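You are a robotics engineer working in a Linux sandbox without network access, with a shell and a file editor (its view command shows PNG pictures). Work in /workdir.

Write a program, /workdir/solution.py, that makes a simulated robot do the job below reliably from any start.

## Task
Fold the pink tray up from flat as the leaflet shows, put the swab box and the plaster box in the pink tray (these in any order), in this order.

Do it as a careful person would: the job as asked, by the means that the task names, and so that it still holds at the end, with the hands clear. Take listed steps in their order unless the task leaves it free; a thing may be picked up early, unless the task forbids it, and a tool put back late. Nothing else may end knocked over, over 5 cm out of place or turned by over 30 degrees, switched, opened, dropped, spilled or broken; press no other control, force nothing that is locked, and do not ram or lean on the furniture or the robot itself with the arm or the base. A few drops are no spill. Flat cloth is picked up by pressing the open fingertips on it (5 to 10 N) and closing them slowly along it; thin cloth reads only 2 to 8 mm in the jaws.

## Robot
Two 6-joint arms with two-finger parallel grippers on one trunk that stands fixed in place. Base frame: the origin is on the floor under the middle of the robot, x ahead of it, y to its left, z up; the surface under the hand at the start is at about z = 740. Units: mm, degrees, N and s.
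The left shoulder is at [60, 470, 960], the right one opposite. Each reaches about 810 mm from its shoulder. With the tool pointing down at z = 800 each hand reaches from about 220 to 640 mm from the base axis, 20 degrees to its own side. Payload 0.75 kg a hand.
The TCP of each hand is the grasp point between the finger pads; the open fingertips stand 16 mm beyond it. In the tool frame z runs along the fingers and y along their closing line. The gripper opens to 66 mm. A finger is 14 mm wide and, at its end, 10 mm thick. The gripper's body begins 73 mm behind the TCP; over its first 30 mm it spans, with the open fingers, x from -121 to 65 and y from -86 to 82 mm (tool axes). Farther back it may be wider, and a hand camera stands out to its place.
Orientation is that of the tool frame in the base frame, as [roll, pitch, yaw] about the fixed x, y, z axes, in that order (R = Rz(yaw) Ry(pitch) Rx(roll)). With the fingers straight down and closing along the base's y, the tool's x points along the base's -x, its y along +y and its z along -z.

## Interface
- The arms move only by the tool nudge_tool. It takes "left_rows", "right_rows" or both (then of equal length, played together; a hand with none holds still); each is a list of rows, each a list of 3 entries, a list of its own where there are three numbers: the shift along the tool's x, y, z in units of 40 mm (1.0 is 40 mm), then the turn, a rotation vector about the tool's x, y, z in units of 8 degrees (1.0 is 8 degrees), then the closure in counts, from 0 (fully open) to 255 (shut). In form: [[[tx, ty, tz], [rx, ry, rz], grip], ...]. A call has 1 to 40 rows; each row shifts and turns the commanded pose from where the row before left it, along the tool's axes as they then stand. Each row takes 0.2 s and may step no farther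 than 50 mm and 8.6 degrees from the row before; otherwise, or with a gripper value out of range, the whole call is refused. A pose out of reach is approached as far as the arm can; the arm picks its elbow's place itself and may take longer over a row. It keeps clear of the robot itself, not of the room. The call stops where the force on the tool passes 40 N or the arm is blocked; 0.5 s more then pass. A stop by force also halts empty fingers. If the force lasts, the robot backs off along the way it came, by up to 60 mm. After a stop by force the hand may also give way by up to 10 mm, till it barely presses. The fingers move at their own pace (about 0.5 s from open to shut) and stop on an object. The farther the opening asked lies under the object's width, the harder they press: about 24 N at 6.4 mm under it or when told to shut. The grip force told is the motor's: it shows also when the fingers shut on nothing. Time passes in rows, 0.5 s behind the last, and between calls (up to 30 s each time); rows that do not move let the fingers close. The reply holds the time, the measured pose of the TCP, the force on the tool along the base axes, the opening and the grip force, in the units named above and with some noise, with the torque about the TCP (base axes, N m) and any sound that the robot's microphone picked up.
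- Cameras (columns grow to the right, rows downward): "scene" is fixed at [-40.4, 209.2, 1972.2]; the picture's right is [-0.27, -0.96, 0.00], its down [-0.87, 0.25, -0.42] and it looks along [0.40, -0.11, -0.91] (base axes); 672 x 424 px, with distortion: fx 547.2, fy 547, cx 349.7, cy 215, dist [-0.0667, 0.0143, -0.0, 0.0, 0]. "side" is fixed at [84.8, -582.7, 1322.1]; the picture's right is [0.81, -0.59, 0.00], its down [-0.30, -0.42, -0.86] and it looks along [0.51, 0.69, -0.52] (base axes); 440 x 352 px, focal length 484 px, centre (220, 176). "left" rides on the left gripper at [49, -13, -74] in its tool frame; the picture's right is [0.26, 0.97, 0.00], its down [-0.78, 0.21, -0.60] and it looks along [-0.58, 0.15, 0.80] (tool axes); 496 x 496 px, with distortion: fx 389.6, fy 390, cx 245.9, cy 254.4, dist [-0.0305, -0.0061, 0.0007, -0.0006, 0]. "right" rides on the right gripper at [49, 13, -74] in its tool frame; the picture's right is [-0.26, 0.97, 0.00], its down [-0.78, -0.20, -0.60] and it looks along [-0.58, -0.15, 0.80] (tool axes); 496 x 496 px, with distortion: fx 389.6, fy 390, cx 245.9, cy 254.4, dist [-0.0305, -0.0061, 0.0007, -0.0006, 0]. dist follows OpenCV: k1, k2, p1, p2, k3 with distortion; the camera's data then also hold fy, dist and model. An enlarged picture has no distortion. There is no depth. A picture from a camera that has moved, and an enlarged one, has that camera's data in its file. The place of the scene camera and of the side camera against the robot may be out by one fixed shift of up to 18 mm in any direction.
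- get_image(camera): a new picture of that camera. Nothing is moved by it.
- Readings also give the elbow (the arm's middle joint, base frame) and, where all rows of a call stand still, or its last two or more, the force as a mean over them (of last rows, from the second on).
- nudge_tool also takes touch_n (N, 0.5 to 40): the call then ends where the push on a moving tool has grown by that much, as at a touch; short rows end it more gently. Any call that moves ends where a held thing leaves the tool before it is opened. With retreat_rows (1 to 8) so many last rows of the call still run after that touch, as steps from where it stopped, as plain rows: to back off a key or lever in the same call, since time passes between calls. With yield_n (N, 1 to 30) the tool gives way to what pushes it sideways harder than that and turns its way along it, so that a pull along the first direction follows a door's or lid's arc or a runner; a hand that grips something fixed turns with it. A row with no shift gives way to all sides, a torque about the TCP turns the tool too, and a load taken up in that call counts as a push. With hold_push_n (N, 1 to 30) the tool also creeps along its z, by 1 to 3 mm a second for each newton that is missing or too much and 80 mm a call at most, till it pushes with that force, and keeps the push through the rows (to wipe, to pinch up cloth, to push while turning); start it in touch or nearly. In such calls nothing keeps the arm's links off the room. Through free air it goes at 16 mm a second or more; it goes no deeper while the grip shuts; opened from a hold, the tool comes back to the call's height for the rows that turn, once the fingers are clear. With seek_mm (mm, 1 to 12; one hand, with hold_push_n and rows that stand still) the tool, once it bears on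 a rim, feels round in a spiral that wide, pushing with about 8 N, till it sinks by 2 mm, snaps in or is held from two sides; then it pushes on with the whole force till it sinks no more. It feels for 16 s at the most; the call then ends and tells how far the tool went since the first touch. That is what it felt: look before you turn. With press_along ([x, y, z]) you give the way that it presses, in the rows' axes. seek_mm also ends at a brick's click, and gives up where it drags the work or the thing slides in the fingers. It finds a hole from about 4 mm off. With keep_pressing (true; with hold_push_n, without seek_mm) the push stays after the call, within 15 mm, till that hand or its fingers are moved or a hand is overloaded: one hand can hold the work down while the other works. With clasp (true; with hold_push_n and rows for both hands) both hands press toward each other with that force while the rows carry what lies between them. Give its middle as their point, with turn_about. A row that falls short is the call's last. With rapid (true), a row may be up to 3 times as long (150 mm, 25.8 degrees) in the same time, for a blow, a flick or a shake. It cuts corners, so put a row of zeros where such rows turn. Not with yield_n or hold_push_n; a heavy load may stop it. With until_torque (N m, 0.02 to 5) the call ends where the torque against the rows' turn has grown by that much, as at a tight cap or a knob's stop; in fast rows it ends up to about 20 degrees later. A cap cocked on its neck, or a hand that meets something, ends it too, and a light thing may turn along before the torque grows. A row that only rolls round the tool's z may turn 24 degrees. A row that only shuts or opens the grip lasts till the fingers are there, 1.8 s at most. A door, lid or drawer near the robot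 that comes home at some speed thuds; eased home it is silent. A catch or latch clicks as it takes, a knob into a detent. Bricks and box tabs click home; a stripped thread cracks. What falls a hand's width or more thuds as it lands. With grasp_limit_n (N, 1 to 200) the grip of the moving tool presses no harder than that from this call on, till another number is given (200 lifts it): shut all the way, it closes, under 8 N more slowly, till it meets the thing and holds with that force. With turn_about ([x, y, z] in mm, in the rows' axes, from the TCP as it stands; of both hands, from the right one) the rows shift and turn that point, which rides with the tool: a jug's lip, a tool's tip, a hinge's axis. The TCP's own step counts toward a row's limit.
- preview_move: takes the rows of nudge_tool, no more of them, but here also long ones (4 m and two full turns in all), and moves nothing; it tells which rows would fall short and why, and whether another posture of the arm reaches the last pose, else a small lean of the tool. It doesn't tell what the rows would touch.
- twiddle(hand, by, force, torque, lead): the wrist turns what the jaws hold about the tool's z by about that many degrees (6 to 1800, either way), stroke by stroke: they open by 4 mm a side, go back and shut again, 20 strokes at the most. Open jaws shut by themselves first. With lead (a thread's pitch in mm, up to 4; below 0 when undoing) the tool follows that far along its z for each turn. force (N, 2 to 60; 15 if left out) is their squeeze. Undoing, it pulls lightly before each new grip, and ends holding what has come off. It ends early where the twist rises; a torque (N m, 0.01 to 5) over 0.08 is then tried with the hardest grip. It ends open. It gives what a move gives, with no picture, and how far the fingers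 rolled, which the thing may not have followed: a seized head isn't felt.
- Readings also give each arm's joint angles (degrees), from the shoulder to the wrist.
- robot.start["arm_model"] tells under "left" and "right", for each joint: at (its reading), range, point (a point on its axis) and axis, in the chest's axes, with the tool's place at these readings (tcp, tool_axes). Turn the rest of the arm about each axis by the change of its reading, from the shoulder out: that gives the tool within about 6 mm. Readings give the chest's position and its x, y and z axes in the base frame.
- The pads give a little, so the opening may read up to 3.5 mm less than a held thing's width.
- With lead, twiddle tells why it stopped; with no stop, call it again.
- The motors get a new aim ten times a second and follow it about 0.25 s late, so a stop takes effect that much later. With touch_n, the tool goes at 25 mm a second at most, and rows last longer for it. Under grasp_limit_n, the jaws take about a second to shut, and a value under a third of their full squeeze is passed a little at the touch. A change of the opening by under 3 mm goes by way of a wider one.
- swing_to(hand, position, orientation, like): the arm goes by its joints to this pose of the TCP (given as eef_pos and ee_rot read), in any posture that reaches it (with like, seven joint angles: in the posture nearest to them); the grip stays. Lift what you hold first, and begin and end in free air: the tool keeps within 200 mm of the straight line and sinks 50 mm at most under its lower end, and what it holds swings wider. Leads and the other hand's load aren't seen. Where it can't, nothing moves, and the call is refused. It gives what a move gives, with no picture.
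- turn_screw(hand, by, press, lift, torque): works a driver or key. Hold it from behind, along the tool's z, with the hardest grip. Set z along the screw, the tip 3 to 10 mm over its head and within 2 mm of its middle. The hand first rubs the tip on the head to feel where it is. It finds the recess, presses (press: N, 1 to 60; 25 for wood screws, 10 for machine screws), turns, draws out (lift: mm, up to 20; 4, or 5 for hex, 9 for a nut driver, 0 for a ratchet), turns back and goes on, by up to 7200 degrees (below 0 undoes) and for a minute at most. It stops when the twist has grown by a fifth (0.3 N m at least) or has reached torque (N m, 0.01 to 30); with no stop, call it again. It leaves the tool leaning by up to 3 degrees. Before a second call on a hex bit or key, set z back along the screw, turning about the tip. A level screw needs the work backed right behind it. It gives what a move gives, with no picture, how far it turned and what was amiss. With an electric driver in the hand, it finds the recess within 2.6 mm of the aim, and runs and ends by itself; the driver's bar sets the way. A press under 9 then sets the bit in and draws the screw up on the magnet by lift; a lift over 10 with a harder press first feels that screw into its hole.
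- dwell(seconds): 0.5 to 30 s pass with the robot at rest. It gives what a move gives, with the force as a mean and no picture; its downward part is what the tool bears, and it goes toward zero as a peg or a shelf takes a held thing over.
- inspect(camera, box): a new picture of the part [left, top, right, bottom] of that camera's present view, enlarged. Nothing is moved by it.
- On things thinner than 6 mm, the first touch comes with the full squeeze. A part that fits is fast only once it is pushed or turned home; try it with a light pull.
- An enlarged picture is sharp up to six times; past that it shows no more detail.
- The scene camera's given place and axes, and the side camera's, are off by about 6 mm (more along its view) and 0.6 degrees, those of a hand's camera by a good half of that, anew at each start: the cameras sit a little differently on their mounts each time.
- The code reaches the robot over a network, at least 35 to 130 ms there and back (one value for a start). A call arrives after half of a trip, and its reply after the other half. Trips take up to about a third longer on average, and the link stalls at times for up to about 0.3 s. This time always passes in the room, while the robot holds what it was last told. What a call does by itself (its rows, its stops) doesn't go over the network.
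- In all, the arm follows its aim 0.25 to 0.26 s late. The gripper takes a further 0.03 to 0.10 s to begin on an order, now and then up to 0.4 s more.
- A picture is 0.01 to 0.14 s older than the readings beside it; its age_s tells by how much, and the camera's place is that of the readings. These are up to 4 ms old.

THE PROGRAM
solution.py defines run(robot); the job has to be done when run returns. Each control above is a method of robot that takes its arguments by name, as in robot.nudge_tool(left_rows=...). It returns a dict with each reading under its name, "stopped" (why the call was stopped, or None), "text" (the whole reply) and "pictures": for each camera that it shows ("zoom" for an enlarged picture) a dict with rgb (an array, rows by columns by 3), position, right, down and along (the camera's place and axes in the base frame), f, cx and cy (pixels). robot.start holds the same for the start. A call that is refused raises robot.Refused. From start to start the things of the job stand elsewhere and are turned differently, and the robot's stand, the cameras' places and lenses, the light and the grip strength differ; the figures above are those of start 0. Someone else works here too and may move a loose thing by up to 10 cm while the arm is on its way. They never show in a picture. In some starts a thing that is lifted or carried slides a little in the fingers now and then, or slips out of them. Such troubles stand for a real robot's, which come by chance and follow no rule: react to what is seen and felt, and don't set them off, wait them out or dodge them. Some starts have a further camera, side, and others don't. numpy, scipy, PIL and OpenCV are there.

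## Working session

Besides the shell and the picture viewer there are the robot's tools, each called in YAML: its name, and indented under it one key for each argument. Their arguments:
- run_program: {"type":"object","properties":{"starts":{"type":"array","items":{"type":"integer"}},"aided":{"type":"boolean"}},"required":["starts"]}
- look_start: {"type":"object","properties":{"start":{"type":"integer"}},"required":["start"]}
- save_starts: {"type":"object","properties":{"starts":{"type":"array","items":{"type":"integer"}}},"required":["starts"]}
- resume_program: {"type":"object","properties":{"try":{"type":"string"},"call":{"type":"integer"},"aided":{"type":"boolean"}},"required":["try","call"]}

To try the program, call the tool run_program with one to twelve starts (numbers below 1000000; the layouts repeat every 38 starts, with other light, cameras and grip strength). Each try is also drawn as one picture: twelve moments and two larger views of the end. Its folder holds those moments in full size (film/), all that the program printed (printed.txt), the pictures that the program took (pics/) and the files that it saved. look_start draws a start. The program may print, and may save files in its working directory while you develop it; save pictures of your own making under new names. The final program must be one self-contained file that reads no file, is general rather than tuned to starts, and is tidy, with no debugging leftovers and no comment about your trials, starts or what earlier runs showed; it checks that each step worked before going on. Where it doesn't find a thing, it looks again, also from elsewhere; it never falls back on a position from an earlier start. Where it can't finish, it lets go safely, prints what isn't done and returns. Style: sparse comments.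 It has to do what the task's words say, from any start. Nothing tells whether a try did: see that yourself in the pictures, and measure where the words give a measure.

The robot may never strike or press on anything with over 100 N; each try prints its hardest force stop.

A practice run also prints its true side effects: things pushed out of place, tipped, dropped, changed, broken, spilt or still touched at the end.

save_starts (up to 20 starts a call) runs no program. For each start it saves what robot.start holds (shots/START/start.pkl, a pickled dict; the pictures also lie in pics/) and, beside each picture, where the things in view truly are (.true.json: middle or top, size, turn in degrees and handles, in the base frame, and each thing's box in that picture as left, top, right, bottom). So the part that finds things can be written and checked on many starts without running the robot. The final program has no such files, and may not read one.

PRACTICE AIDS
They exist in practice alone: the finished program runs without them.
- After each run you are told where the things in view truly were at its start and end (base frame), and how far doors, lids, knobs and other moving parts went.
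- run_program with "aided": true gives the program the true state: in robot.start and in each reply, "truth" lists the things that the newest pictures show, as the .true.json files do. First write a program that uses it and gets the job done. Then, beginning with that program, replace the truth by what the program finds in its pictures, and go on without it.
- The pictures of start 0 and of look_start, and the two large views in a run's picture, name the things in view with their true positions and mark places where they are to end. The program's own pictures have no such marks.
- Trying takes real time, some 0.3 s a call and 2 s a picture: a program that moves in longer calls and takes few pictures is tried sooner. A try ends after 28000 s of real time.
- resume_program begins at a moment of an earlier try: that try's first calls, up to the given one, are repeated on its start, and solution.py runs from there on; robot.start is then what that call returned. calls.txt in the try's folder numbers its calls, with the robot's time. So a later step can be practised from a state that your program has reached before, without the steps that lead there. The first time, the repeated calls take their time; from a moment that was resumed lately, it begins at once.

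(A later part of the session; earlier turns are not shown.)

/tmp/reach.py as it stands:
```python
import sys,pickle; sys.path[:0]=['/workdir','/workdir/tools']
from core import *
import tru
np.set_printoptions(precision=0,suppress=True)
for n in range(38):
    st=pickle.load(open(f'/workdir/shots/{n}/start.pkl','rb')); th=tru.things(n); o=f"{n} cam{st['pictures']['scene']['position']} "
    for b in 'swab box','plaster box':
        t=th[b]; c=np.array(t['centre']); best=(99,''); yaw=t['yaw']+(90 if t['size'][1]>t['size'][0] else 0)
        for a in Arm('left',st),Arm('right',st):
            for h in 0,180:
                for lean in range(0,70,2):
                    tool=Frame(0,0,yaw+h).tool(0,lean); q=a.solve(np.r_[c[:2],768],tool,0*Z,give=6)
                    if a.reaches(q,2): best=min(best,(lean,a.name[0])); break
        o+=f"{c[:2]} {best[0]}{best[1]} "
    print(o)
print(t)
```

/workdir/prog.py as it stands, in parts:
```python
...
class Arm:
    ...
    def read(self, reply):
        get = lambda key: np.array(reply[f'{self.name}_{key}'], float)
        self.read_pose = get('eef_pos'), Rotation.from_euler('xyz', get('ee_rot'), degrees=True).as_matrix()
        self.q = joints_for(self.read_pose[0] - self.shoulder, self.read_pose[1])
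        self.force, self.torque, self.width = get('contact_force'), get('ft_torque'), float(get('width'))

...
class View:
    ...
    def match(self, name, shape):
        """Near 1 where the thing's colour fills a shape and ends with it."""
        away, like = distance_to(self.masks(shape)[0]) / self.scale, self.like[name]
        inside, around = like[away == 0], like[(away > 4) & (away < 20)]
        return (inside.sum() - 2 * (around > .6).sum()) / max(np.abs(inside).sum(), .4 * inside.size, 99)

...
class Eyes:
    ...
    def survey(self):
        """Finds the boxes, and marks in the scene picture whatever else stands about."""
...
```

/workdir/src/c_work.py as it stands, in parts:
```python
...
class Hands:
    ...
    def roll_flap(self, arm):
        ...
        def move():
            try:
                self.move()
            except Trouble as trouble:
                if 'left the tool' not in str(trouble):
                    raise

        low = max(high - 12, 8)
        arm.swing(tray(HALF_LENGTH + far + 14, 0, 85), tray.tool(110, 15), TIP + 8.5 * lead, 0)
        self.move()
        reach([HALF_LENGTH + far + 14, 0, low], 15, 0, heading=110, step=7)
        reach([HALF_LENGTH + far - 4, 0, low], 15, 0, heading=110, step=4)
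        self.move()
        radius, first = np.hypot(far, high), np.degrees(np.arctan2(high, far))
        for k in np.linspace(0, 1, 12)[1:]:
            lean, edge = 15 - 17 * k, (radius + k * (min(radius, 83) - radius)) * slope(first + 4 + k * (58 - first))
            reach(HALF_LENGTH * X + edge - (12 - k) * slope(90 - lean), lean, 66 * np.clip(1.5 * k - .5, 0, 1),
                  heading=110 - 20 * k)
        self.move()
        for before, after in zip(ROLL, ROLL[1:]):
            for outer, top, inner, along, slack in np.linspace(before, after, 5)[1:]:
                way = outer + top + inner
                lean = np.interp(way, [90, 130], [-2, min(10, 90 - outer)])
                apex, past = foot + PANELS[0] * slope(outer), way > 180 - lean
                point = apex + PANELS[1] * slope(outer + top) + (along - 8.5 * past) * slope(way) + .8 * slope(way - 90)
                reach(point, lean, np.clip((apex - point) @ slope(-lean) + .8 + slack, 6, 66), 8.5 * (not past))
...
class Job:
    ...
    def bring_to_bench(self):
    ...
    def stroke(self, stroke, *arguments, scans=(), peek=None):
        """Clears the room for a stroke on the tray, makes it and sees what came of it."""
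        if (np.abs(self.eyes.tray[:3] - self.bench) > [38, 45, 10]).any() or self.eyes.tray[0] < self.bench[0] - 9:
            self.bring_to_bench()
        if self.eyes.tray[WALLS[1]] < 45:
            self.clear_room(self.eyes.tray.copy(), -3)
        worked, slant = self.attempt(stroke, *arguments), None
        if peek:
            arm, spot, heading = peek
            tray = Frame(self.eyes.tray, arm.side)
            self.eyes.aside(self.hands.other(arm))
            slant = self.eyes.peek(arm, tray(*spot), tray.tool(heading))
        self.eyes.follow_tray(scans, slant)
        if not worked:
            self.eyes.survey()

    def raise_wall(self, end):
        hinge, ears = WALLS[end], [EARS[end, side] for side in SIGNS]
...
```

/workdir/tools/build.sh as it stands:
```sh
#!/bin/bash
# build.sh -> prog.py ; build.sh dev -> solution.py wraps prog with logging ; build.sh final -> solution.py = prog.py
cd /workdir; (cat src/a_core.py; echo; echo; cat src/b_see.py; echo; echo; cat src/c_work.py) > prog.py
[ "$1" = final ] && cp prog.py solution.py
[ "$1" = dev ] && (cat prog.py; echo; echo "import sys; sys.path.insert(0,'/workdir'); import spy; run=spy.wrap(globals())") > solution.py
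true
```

```bash
cd /workdir; sed -i 's/tray.tool(110, 15)/tray.tool(68, 15)/; s/heading=110, step/heading=68, step/; s/heading=110 - 20 \* k/heading=68 + 22 * k/' src/c_work.py; tools/build.sh; python tools/reach.py roll
```

```text
roll-1 -120:2 -70:2 -10:15 10:15 70:6 140:-5(l5=176 L913 x373 -98)
roll1 -120:-2(r5=-173 L913 x373 -82) -70:6 -10:15 10:15 70:2 140:2
```

```bash
cd /workdir; python - <<'E'
s=open('src/c_work.py').read()
s=s.replace("""        if not worked:
            self.eyes.survey()
""","""        if not worked:
            self.eyes.survey()
            self.bring_to_bench()
""")
s=s.replace("> [38, 45, 10]).any()","> [38, 35, 10]).any()")
open('src/c_work.py','w').write(s)
E
tools/build.sh dev; (OMP_NUM_THREADS=1 nohup nice python tools/sim.py $(seq 0 37) > /tmp/sim_all.txt 2>&1 &)
```

```text
(no output)
```

run_program:
  starts: [2,3,4,9,22,30]
  aided: true

```text
start 2: the program ran to its end; ended at 1501 s after 595 calls; force stops 8, the hardest at 40 N; side effects: none; picture: runs/057_start2/film.png
truly, at the start (base frame, mm): pink tray middle [371.0, 73.0, 741.0], turned -122.0 degrees; swab box middle [528.0, -28.0, 758.0], turned 172.0 degrees; pink tray inside top [374.0, 70.0, 742.0], turned -122.0 degrees; plaster box middle [536.0, -208.0, 758.0], turned -13.0 degrees; pink tray front wall middle [299.0, 117.0, 741.0], turned to 0.0 degrees (shut 90.0, open 0.0); pink tray left front ear middle [360.0, 214.0, 741.0], turned to 0.0 degrees (shut 90.0, open 0.0); pink tray left outer wall middle [431.0, 170.0, 741.0], turned to 0.0 degrees (shut 90.0, open 0.0); pink tray right back ear middle [381.0, -69.0, 741.0], turned to 0.0 degrees (shut 90.0, open 0.0); pink tray right inner wall middle [284.0,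 -69.0, 741.0], turned to 0.0 degrees (shut 90.0, open 0.0); pink tray right wall top middle [297.0, -47.0, 741.0], turned to 0.0 degrees (shut 90.0, open 0.0); pink tray left wall top middle [444.0, 192.0, 741.0], turned to 0.0 degrees (shut 90.0, open 0.0); pink tray right front ear middle [240.0, 18.0, 741.0], turned to 0.0 degrees (shut 90.0, open 0.0); pink tray right outer wall middle [311.0, -25.0, 741.0], turned to 0.0 degrees (shut 90.0, open 0.0); pink tray back wall middle [443.0, 28.0, 741.0], turned to -0.0 degrees (shut 90.0, open 0.0); sale burst middle [480.0, 325.0, 812.0], turned -90.0 degrees; pink tray left inner wall middle [457.0, 214.0, 741.0], turned to 0.0 degrees (shut 90.0, open 0.0)
truly, at the end (base frame, mm): pink tray middle [392.0, -40.0, 741.0], turned -87.0 degrees; swab box middle [578.0, -28.0, 758.0], turned 172.0 degrees; pink tray inside top [396.0, -40.0, 742.0], turned -87.0 degrees; plaster box middle [536.0, -208.0, 758.0], turned -13.0 degrees; figure seven tile middle [287.0, 419.0, 776.0], turned -90.0 degrees; figure two tile middle [287.0, 352.0, 776.0], turned -90.0 degrees; figure zero tile middle [287.0, 487.0, 776.0], turned -90.0 degrees; yellow lane ticket middle [287.0, -502.0, 766.0], turned -90.0 degrees; black travel pack middle [427.0, -420.0, 776.0], turned 94.0 degrees; sale burst middle [480.0, 325.0, 812.0], turned -90.0 degrees; black lane ticket middle [287.0, -577.0, 766.0], turned -90.0 degrees; yellow travel pack middle [422.0, -535.0, 776.0], turned -85.0 degrees; figure rail middle [392.0, 520.0, 759.0], turned -88.0 degrees; white travel pack middle [532.0, -420.0, 776.0], turned -87.0 degrees; blue travel pack middle [527.0, -535.0, 776.0], turned -94.0 degrees; sign foot middle [507.0, 520.0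, 754.0], turned -90.0 degrees
truly, parts that move: pink tray front wall turns from 90 (shut) to 0 (open) degrees: 0 at the start, 0 to 156.7 on the way, 77.5 at the end; pink tray left front ear turns from 90 (shut) to 0 (open) degrees: 0 at the start, -46.3 to 159.1 on the way, 81.8 at the end; pink tray left outer wall turns from 90 (shut) to 0 (open) degrees: 0 at the start, 0 to 1 on the way, 0.7 at the end; pink tray right back ear turns from 90 (shut) to 0 (open) degrees: 0 at the start, -30.3 to 167 on the way, 83 at the end; pink tray right inner wall turns from 90 (shut) to 0 (open) degrees: 0 at the start, 0 to 115.3 on the way, 37.1 at the end; pink tray right wall top turns from 90 (shut) to 0 (open) degrees: 0 at the start, 0 to 147 on the way, 142.7 at the end; pink tray left wall top turns from 90 (shut) to 0 (open) degrees: 0 at the start, -0.2 to 0.3 on the way, -0.2 at the end; pink tray right front ear turns from 90 (shut) to 0 (open) degrees: 0 at the start, -46.3 to 167.5 on the way, 90.6 at the end

start 3: the program ran to its end; ended at 1133 s after 356 calls; force stops 0; side effects: none; picture: runs/057_start3/film.png
truly, at the start (base frame, mm): pink tray middle [364.0, -29.0, 741.0], turned -122.0 degrees; swab box middle [549.0, 246.0, 758.0], turned 117.0 degrees; pink tray inside top [368.0, -31.0, 742.0], turned -122.0 degrees; plaster box middle [580.0, 50.0, 758.0], turned 173.0 degrees; pink tray right outer wall middle [304.0, -126.0, 741.0], turned to 0.0 degrees (shut 90.0, open 0.0); pink tray right wall top middle [290.0, -148.0, 741.0], turned to 0.0 degrees (shut 90.0, open 0.0); pink tray right back ear middle [374.0, -171.0, 741.0], turned to 0.0 degrees (shut 90.0, open 0.0); pink tray back wall middle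 [436.0, -74.0, 741.0], turned to -0.0 degrees (shut 90.0, open 0.0); pink tray right inner wall middle [276.0, -170.0, 741.0], turned to 0.0 degrees (shut 90.0, open 0.0); pink tray right front ear middle [233.0, -83.0, 741.0], turned to 0.0 degrees (shut 90.0, open 0.0); pink tray front wall middle [293.0, 16.0, 741.0], turned to 0.0 degrees (shut 90.0, open 0.0); pink tray left outer wall middle [425.0, 68.0, 741.0], turned to 0.0 degrees (shut 90.0, open 0.0); pink tray left front ear middle [355.0, 113.0, 741.0], turned to 0.0 degrees (shut 90.0, open 0.0); pink tray left back ear middle [496.0, 24.0, 741.0], turned to 0.0 degrees (shut 90.0, open 0.0); black travel pack middle [427.0, -320.0, 776.0], turned 94.0 degrees; pink tray left inner wall middle [452.0, 111.0, 741.0], turned to 0.0 degrees (shut 90.0, open 0.0)
truly, at the end (base frame, mm): pink tray middle [404.0, 61.0, 741.0], turned -89.0 degrees; swab box middle [404.0, 99.0, 760.0], turned -89.0 degrees; pink tray inside top [408.0, 61.0, 742.0], turned -89.0 degrees; plaster box middle [580.0, 50.0, 758.0], turned 173.0 degrees; yellow lane ticket middle [287.0, -402.0, 766.0], turned -90.0 degrees; figure two tile middle [287.0, 452.0, 776.0], turned -90.0 degrees; black lane ticket middle [287.0, -478.0, 766.0], turned -90.0 degrees; yellow travel pack middle [422.0, -435.0, 776.0], turned -85.0 degrees; figure seven tile middle [287.0, 519.0, 776.0], turned -90.0 degrees; sale burst middle [480.0, 425.0, 812.0], turned -90.0 degrees; black travel pack middle [427.0, -320.0, 776.0], turned 94.0 degrees; figure zero tile middle [287.0, 587.0, 776.0], turned -90.0 degrees; blue travel pack middle [527.0, -435.0, 776.0], turned -94.0 degrees; pink tray left wall top middle [403.0, 150.0, 788.0],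 turned to 87.7 degrees (shut 90.0, open 0.0); pink tray left front ear middle [367.0, 149.0, 765.0], turned to 89.5 degrees (shut 90.0, open 0.0); white travel pack middle [532.0, -320.0, 776.0], turned -87.0 degrees
truly, parts that move: pink tray right outer wall turns from 90 (shut) to 0 (open) degrees: 0 at the start, 0 to 91.1 on the way, 89.4 at the end; pink tray right wall top turns from 90 (shut) to 0 (open) degrees: 0 at the start, 0 to 103.4 on the way, 87 at the end; pink tray right back ear turns from 90 (shut) to 0 (open) degrees: 0 at the start, -35.2 to 167.9 on the way, 89.5 at the end; pink tray back wall turns from 90 (shut) to 0 (open) degrees: -0 at the start, -0 to 153.3 on the way, 85.7 at the end; pink tray right inner wall turns from 90 (shut) to 0 (open) degrees: 0 at the start, -0.4 to 103.5 on the way, 92.1 at the end; pink tray right front ear turns from 90 (shut) to 0 (open) degrees: 0 at the start, -42 to 166.1 on the way, 89.5 at the end; pink tray front wall turns from 90 (shut) to 0 (open) degrees: 0 at the start, 0 to 155.5 on the way, 86.4 at the end; pink tray left outer wall turns from 90 (shut) to 0 (open) degrees: 0 at the start, 0 to 90.9 on the way, 89.4 at the end

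start 4: the program ran to its end; ended at 1033 s after 387 calls; force stops 3, the hardest at 40 N; side effects: none; picture: runs/057_start4/film.png
truly, at the start (base frame, mm): pink tray middle [392.0, 139.0, 741.0], turned -86.0 degrees; swab box middle [551.0, 132.0, 758.0], turned -73.0 degrees; pink tray inside top [396.0, 139.0, 742.0], turned -86.0 degrees; plaster box middle [499.0, -157.0, 758.0], turned 115.0 degrees; pink tray left outer wall middle [384.0, 253.0, 741.0], turned to 0.0 degrees (shut 90.0, open 0.0); pink tray left wall top middle [382.0, 279.0, 741.0], turned to 0.0 degrees (shut 90.0, open 0.0); pink tray left inner wall middle [380.0, 304.0, 741.0], turned to 0.0 degrees (shut 90.0, open 0.0); sale burst middle [480.0, 425.0, 812.0], turned -90.0 degrees; pink tray left back ear middle [467.0, 260.0, 741.0], turned to 0.0 degrees (shut 90.0, open 0.0); pink tray left front ear middle [301.0, 248.0, 741.0], turned to 0.0 degrees (shut 90.0, open 0.0); pink tray back wall middle [476.0, 145.0, 741.0], turned to -0.0 degrees (shut 90.0, open 0.0); pink tray front wall middle [308.0, 133.0, 741.0], turned to 0.0 degrees (shut 90.0, open 0.0); pink tray right inner wall middle [404.0, -26.0, 741.0], turned to 0.0 degrees (shut 90.0, open 0.0); pink tray right wall top middle [402.0, -1.0, 741.0], turned to 0.0 degrees (shut 90.0, open 0.0); pink tray right front ear middle [317.0, 19.0, 741.0], turned to 0.0 degrees (shut 90.0, open 0.0); pink tray right outer wall middle [400.0, 25.0, 741.0], turned to 0.0 degrees (shut 90.0, open 0.0)
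truly, at the end (base frame, mm): pink tray middle [387.0, 32.0, 741.0], turned -91.0 degrees; swab box middle [390.0, 68.0, 760.0], turned -92.0 degrees; pink tray inside top [391.0, 32.0, 742.0], turned -91.0 degrees; plaster box middle [389.0, -7.0, 760.0], turned 87.0 degrees; figure two tile middle [287.0, 452.0, 776.0], turned -90.0 degrees; yellow lane ticket middle [287.0, -402.0, 766.0], turned -90.0 degrees; black lane ticket middle [287.0, -478.0, 766.0], turned -90.0 degrees; figure seven tile middle [287.0, 519.0, 776.0], turned -90.0 degrees; sale burst middle [480.0, 425.0, 812.0], turned -90.0 degrees; yellow travel pack middle [422.0, -435.0, 776.0], turned -85.0 degrees; black travel pack middle [427.0, -320.0, 776.0], turned 94.0 degrees; blue travel pack middle [527.0, -435.0, 776.0], turned -94.0 degrees; white travel pack middle [532.0, -320.0, 776.0], turned -87.0 degrees; figure rail middle [392.0, 620.0, 759.0], turned -88.0 degrees; pink tray left wall top middle [389.0, 120.0, 788.0], turned to 87.9 degrees (shut 90.0, open 0.0); pink tray left front ear middle [353.0, 121.0, 765.0], turned to 89.5 degrees (shut 90.0, open 0.0)
truly, parts that move: pink tray left outer wall turns from 90 (shut) to 0 (open) degrees: 0 at the start, -0.1 to 90.9 on the way, 89.4 at the end; pink tray left wall top turns from 90 (shut) to 0 (open) degrees: 0 at the start, 0 to 102.6 on the way, 87.9 at the end; pink tray left inner wall turns from 90 (shut) to 0 (open) degrees: 0 at the start, -1.3 to 107.9 on the way, 92.5 at the end; pink tray left back ear turns from 90 (shut) to 0 (open) degrees: 0 at the start, -29 to 167.6 on the way, 89.5 at the end; pink tray left front ear turns from 90 (shut) to 0 (open) degrees: 0 at the start, -49.2 to 167.8 on the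 way, 89.5 at the end; pink tray back wall turns from 90 (shut) to 0 (open) degrees: -0 at the start, -0 to 151.5 on the way, 85.9 at the end; pink tray front wall turns from 90 (shut) to 0 (open) degrees: 0 at the start, 0 to 157.4 on the way, 86.2 at the end; pink tray right inner wall turns from 90 (shut) to 0 (open) degrees: 0 at the start, -1 to 107.7 on the way, 92 at the end

start 9: the program ran to its end; ended at 1184 s after 434 calls; force stops 5, the hardest at 47 N; side effects: none; picture: runs/057_start9/film.png
truly, at the start (base frame, mm): pink tray middle [388.0, -63.0, 741.0], turned -84.0 degrees; swab box middle [555.0, 19.0, 758.0], turned -125.0 degrees; pink tray inside top [392.0, -63.0, 742.0], turned -84.0 degrees; plaster box middle [556.0, -103.0, 758.0], turned -127.0 degrees; sale burst middle [480.0, 225.0, 812.0], turned -90.0 degrees; pink tray right outer wall middle [400.0, -177.0, 741.0], turned to 0.0 degrees (shut 90.0, open 0.0); pink tray right wall top middle [403.0, -203.0, 741.0], turned to 0.0 degrees (shut 90.0, open 0.0); pink tray right inner wall middle [405.0, -228.0, 741.0], turned to 0.0 degrees (shut 90.0, open 0.0); pink tray right front ear middle [317.0, -187.0, 741.0], turned to 0.0 degrees (shut 90.0, open 0.0); pink tray left inner wall middle [370.0, 101.0, 741.0], turned to 0.0 degrees (shut 90.0, open 0.0); pink tray left wall top middle [373.0, 76.0, 741.0], turned to 0.0 degrees (shut 90.0, open 0.0); pink tray right back ear middle [482.0, -169.0, 741.0], turned to 0.0 degrees (shut 90.0, open 0.0); pink tray left outer wall middle [375.0, 51.0, 741.0], turned to 0.0 degrees (shut 90.0, open 0.0); pink tray left front ear middle [293.0, 42.0, 741.0], turned to 0.0 degrees (shut 90.0, open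 0.0); figure two tile middle [287.0, 252.0, 776.0], turned -90.0 degrees; pink tray front wall middle [303.0, -72.0, 741.0], turned to 0.0 degrees (shut 90.0, open 0.0)
truly, at the end (base frame, mm): pink tray middle [374.0, -80.0, 741.0], turned -89.0 degrees; swab box middle [376.0, -46.0, 760.0], turned -89.0 degrees; pink tray inside top [378.0, -80.0, 742.0], turned -89.0 degrees; plaster box middle [373.0, -119.0, 760.0], turned -89.0 degrees; figure zero tile middle [287.0, 387.0, 776.0], turned -90.0 degrees; figure seven tile middle [287.0, 319.0, 776.0], turned -90.0 degrees; figure two tile middle [287.0, 252.0, 776.0], turned -90.0 degrees; figure rail middle [392.0, 420.0, 759.0], turned -88.0 degrees; black travel pack middle [427.0, -520.0, 776.0], turned 94.0 degrees; yellow lane ticket middle [287.0, -602.0, 766.0], turned -90.0 degrees; sale burst middle [480.0, 225.0, 812.0], turned -90.0 degrees; pink tray right wall top middle [375.0, -169.0, 788.0], turned to 88.3 degrees (shut 90.0, open 0.0); pink tray right front ear middle [339.0, -170.0, 765.0], turned to 89.5 degrees (shut 90.0, open 0.0); sign foot middle [507.0, 420.0, 754.0], turned -90.0 degrees; pink tray right outer wall middle [375.0, -171.0, 765.0], turned to 89.4 degrees (shut 90.0, open 0.0); pink tray right inner wall middle [375.0, -167.0, 765.0], turned to 91.5 degrees (shut 90.0, open 0.0)
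truly, parts that move: pink tray right outer wall turns from 90 (shut) to 0 (open) degrees: 0 at the start, 0 to 93 on the way, 89.4 at the end; pink tray right wall top turns from 90 (shut) to 0 (open) degrees: 0 at the start, 0 to 127.4 on the way, 88.3 at the end; pink tray right inner wall turns from 90 (shut) to 0 (open) degrees: 0 at the start, -17.3 to 107.7 on the way, 91.5 at the end; pink tray right front ear turns from 90 (shut) to 0 (open) degrees: 0 at the start, -47.9 to 172 on the way, 89.5 at the end; pink tray left inner wall turns from 90 (shut) to 0 (open) degrees: 0 at the start, -0.5 to 106.5 on the way, 92.1 at the end; pink tray left wall top turns from 90 (shut) to 0 (open) degrees: 0 at the start, -0.3 to 102.3 on the way, 88.1 at the end; pink tray right back ear turns from 90 (shut) to 0 (open) degrees: 0 at the start, -32.1 to 169.2 on the way, 89.5 at the end; pink tray left outer wall turns from 90 (shut) to 0 (open) degrees: 0 at the start, 0 to 91 on the way, 89.4 at the end

start 22: the program ran to its end; ended at 889 s after 320 calls; force stops 0; side effects: none; picture: runs/057_start22/film.png
truly, at the start (base frame, mm): pink tray middle [457.0, 3.0, 741.0], turned -103.0 degrees; swab box middle [582.0, 194.0, 759.0], turned -26.0 degrees; pink tray inside top [461.0, 2.0, 742.0], turned -103.0 degrees; plaster box middle [567.0, -179.0, 758.0], turned -13.0 degrees; pink tray left front ear middle [401.0, 133.0, 741.0], turned to -0.0 degrees (shut 90.0, open 0.0); pink tray front wall middle [375.0, 21.0, 741.0], turned to -0.0 degrees (shut 90.0, open 0.0); pink tray left outer wall middle [482.0, 115.0, 741.0], turned to 0.0 degrees (shut 90.0, open 0.0); pink tray left wall top middle [488.0, 140.0, 741.0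], turned to -0.0 degrees (shut 90.0, open 0.0); pink tray left inner wall middle [493.0, 165.0, 741.0], turned to -0.0 degrees (shut 90.0, open 0.0); pink tray right front ear middle [351.0, -91.0, 741.0], turned to -0.0 degrees (shut 90.0, open 0.0); pink tray left back ear middle [563.0, 97.0, 741.0], turned to 0.0 degrees (shut 90.0, open 0.0); black lane ticket middle [337.0, -528.0, 766.0], turned -90.0 degrees; pink tray back wall middle [540.0, -15.0, 741.0], turned to 0.0 degrees (shut 90.0, open 0.0); pink tray right outer wall middle [432.0, -109.0, 741.0], turned to 0.0 degrees (shut 90.0, open 0.0); sale burst middle [530.0, 375.0, 812.0], turned -90.0 degrees; figure two tile middle [337.0, 402.0, 776.0], turned -90.0 degrees
truly, at the end (base frame, mm): pink tray middle [383.0, 24.0, 741.0], turned -91.0 degrees; swab box middle [387.0, 61.0, 760.0], turned 88.0 degrees; pink tray inside top [387.0, 24.0, 742.0], turned -91.0 degrees; plaster box middle [383.0, -15.0, 760.0], turned 90.0 degrees; figure two tile middle [337.0, 402.0, 776.0], turned -90.0 degrees; yellow lane ticket middle [337.0, -452.0, 766.0], turned -90.0 degrees; figure seven tile middle [337.0, 469.0, 776.0], turned -90.0 degrees; black lane ticket middle [337.0, -528.0, 766.0], turned -90.0 degrees; figure zero tile middle [337.0, 537.0, 776.0], turned -90.0 degrees; black travel pack middle [477.0, -370.0, 776.0], turned 94.0 degrees; yellow travel pack middle [472.0, -485.0, 776.0], turned -85.0 degrees; sale burst middle [530.0, 375.0, 812.0], turned -90.0 degrees; figure rail middle [442.0, 570.0, 759.0], turned -88.0 degrees; pink tray left front ear middle [348.0, 113.0, 765.0], turned to 89.5 degrees (shut 90.0, open 0.0); pink tray left wall top middle [384.0, 113.0, 788.0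], turned to 87.5 degrees (shut 90.0, open 0.0); pink tray left outer wall middle [384.0, 115.0, 765.0], turned to 89.4 degrees (shut 90.0, open 0.0)
truly, parts that move: pink tray left front ear turns from 90 (shut) to 0 (open) degrees: -0 at the start, -50.2 to 162.1 on the way, 89.5 at the end; pink tray front wall turns from 90 (shut) to 0 (open) degrees: -0 at the start, -0 to 157.6 on the way, 85.7 at the end; pink tray left outer wall turns from 90 (shut) to 0 (open) degrees: 0 at the start, 0 to 91 on the way, 89.4 at the end; pink tray left wall top turns from 90 (shut) to 0 (open) degrees: -0 at the start, -0 to 101.3 on the way, 87.5 at the end; pink tray left inner wall turns from 90 (shut) to 0 (open) degrees: -0 at the start, -1.3 to 99.1 on the way, 92.8 at the end; pink tray right front ear turns from 90 (shut) to 0 (open) degrees: -0 at the start, -50.2 to 163 on the way, 89.5 at the end; pink tray left back ear turns from 90 (shut) to 0 (open) degrees: 0 at the start, -26.8 to 166.3 on the way, 89.5 at the end; pink tray back wall turns from 90 (shut) to 0 (open) degrees: 0 at the start, 0 to 150.1 on the way, 85.7 at the end

start 30: the program ran to its end; ended at 878 s after 328 calls; force stops 0; side effects: none; picture: runs/057_start30/film.png
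truly, at the start (base frame, mm): pink tray middle [363.0, 93.0, 741.0], turned -67.0 degrees; swab box middle [560.0, 295.0, 758.0], turned 131.0 degrees; pink tray inside top [366.0, 94.0, 742.0], turned -67.0 degrees; plaster box middle [458.0, -156.0, 758.0], turned 21.0 degrees; sale burst middle [480.0, 425.0, 812.0], turned -90.0 degrees; figure two tile middle [287.0, 452.0, 776.0], turned -90.0 degrees; pink tray right front ear middle [332.0, -46.0, 741.0], turned to 0.0 degrees (shut 90.0, open 0.0); pink tray left back ear middle [394.0, 231.0, 741.0], turned to 0.0 degrees (shut 90.0, open 0.0); pink tray left inner wall middle [297.0, 245.0, 741.0], turned to 0.0 degrees (shut 90.0, open 0.0); pink tray left wall top middle [307.0, 222.0, 741.0], turned to 0.0 degrees (shut 90.0, open 0.0); pink tray front wall middle [285.0, 59.0, 741.0], turned to 0.0 degrees (shut 90.0, open 0.0); figure seven tile middle [287.0, 519.0, 776.0], turned -90.0 degrees; pink tray right wall top middle [418.0, -36.0, 741.0], turned to 0.0 degrees (shut 90.0, open 0.0); pink tray right outer wall middle [408.0, -13.0, 741.0], turned to 0.0 degrees (shut 90.0, open 0.0); pink tray right inner wall middle [428.0, -60.0, 741.0], turned to 0.0 degrees (shut 90.0, open 0.0); pink tray left outer wall middle [318.0, 198.0, 741.0], turned to 0.0 degrees (shut 90.0, open 0.0)
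truly, at the end (base frame, mm): pink tray middle [395.0, 53.0, 741.0], turned -87.0 degrees; swab box middle [395.0, 89.0, 760.0], turned -88.0 degrees; pink tray inside top [399.0, 53.0, 742.0], turned -87.0 degrees; plaster box middle [398.0, 17.0, 760.0], turned -87.0 degrees; figure two tile middle [287.0, 452.0, 776.0], turned -90.0 degrees; yellow lane ticket middle [287.0, -402.0, 766.0], turned -90.0 degrees; figure seven tile middle [287.0, 519.0, 776.0], turned -90.0 degrees; black lane ticket middle [287.0, -478.0, 766.0], turned -90.0 degrees; yellow travel pack middle [422.0, -435.0, 776.0], turned -85.0 degrees; sale burst middle [480.0, 425.0, 812.0], turned -90.0 degrees; black travel pack middle [427.0, -320.0, 776.0], turned 94.0 degrees; blue travel pack middle [527.0, -435.0, 776.0], turned -94.0 degrees; figure rail middle [392.0, 620.0, 759.0], turned -88.0 degrees; white travel pack middle [532.0, -320.0, 776.0], turned -87.0 degrees; pink tray left wall top middle [390.0, 142.0, 788.0], turned to 90.1 degrees (shut 90.0, open 0.0); pink tray left front ear middle [354.0, 140.0, 765.0], turned to 89.5 degrees (shut 90.0, open 0.0)
truly, parts that move: pink tray right front ear turns from 90 (shut) to 0 (open) degrees: 0 at the start, -44 to 163.5 on the way, 89.5 at the end; pink tray left back ear turns from 90 (shut) to 0 (open) degrees: 0 at the start, -28.8 to 169.8 on the way, 89.5 at the end; pink tray left inner wall turns from 90 (shut) to 0 (open) degrees: 0 at the start, 0 to 107 on the way, 90.4 at the end; pink tray left wall top turns from 90 (shut) to 0 (open) degrees: 0 at the start, 0 to 100.4 on the way, 90.1 at the end; pink tray front wall turns from 90 (shut) to 0 (open) degrees: 0 at the start, 0 to 156.1 on the way, 85.8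 at the end; pink tray right wall top turns from 90 (shut) to 0 (open) degrees: 0 at the start, 0 to 99.9 on the way, 86.3 at the end; pink tray right outer wall turns from 90 (shut) to 0 (open) degrees: 0 at the start, 0 to 90.7 on the way, 89.4 at the end; pink tray right inner wall turns from 90 (shut) to 0 (open) degrees: 0 at the start, -0.2 to 107.9 on the way, 92.8 at the end
```

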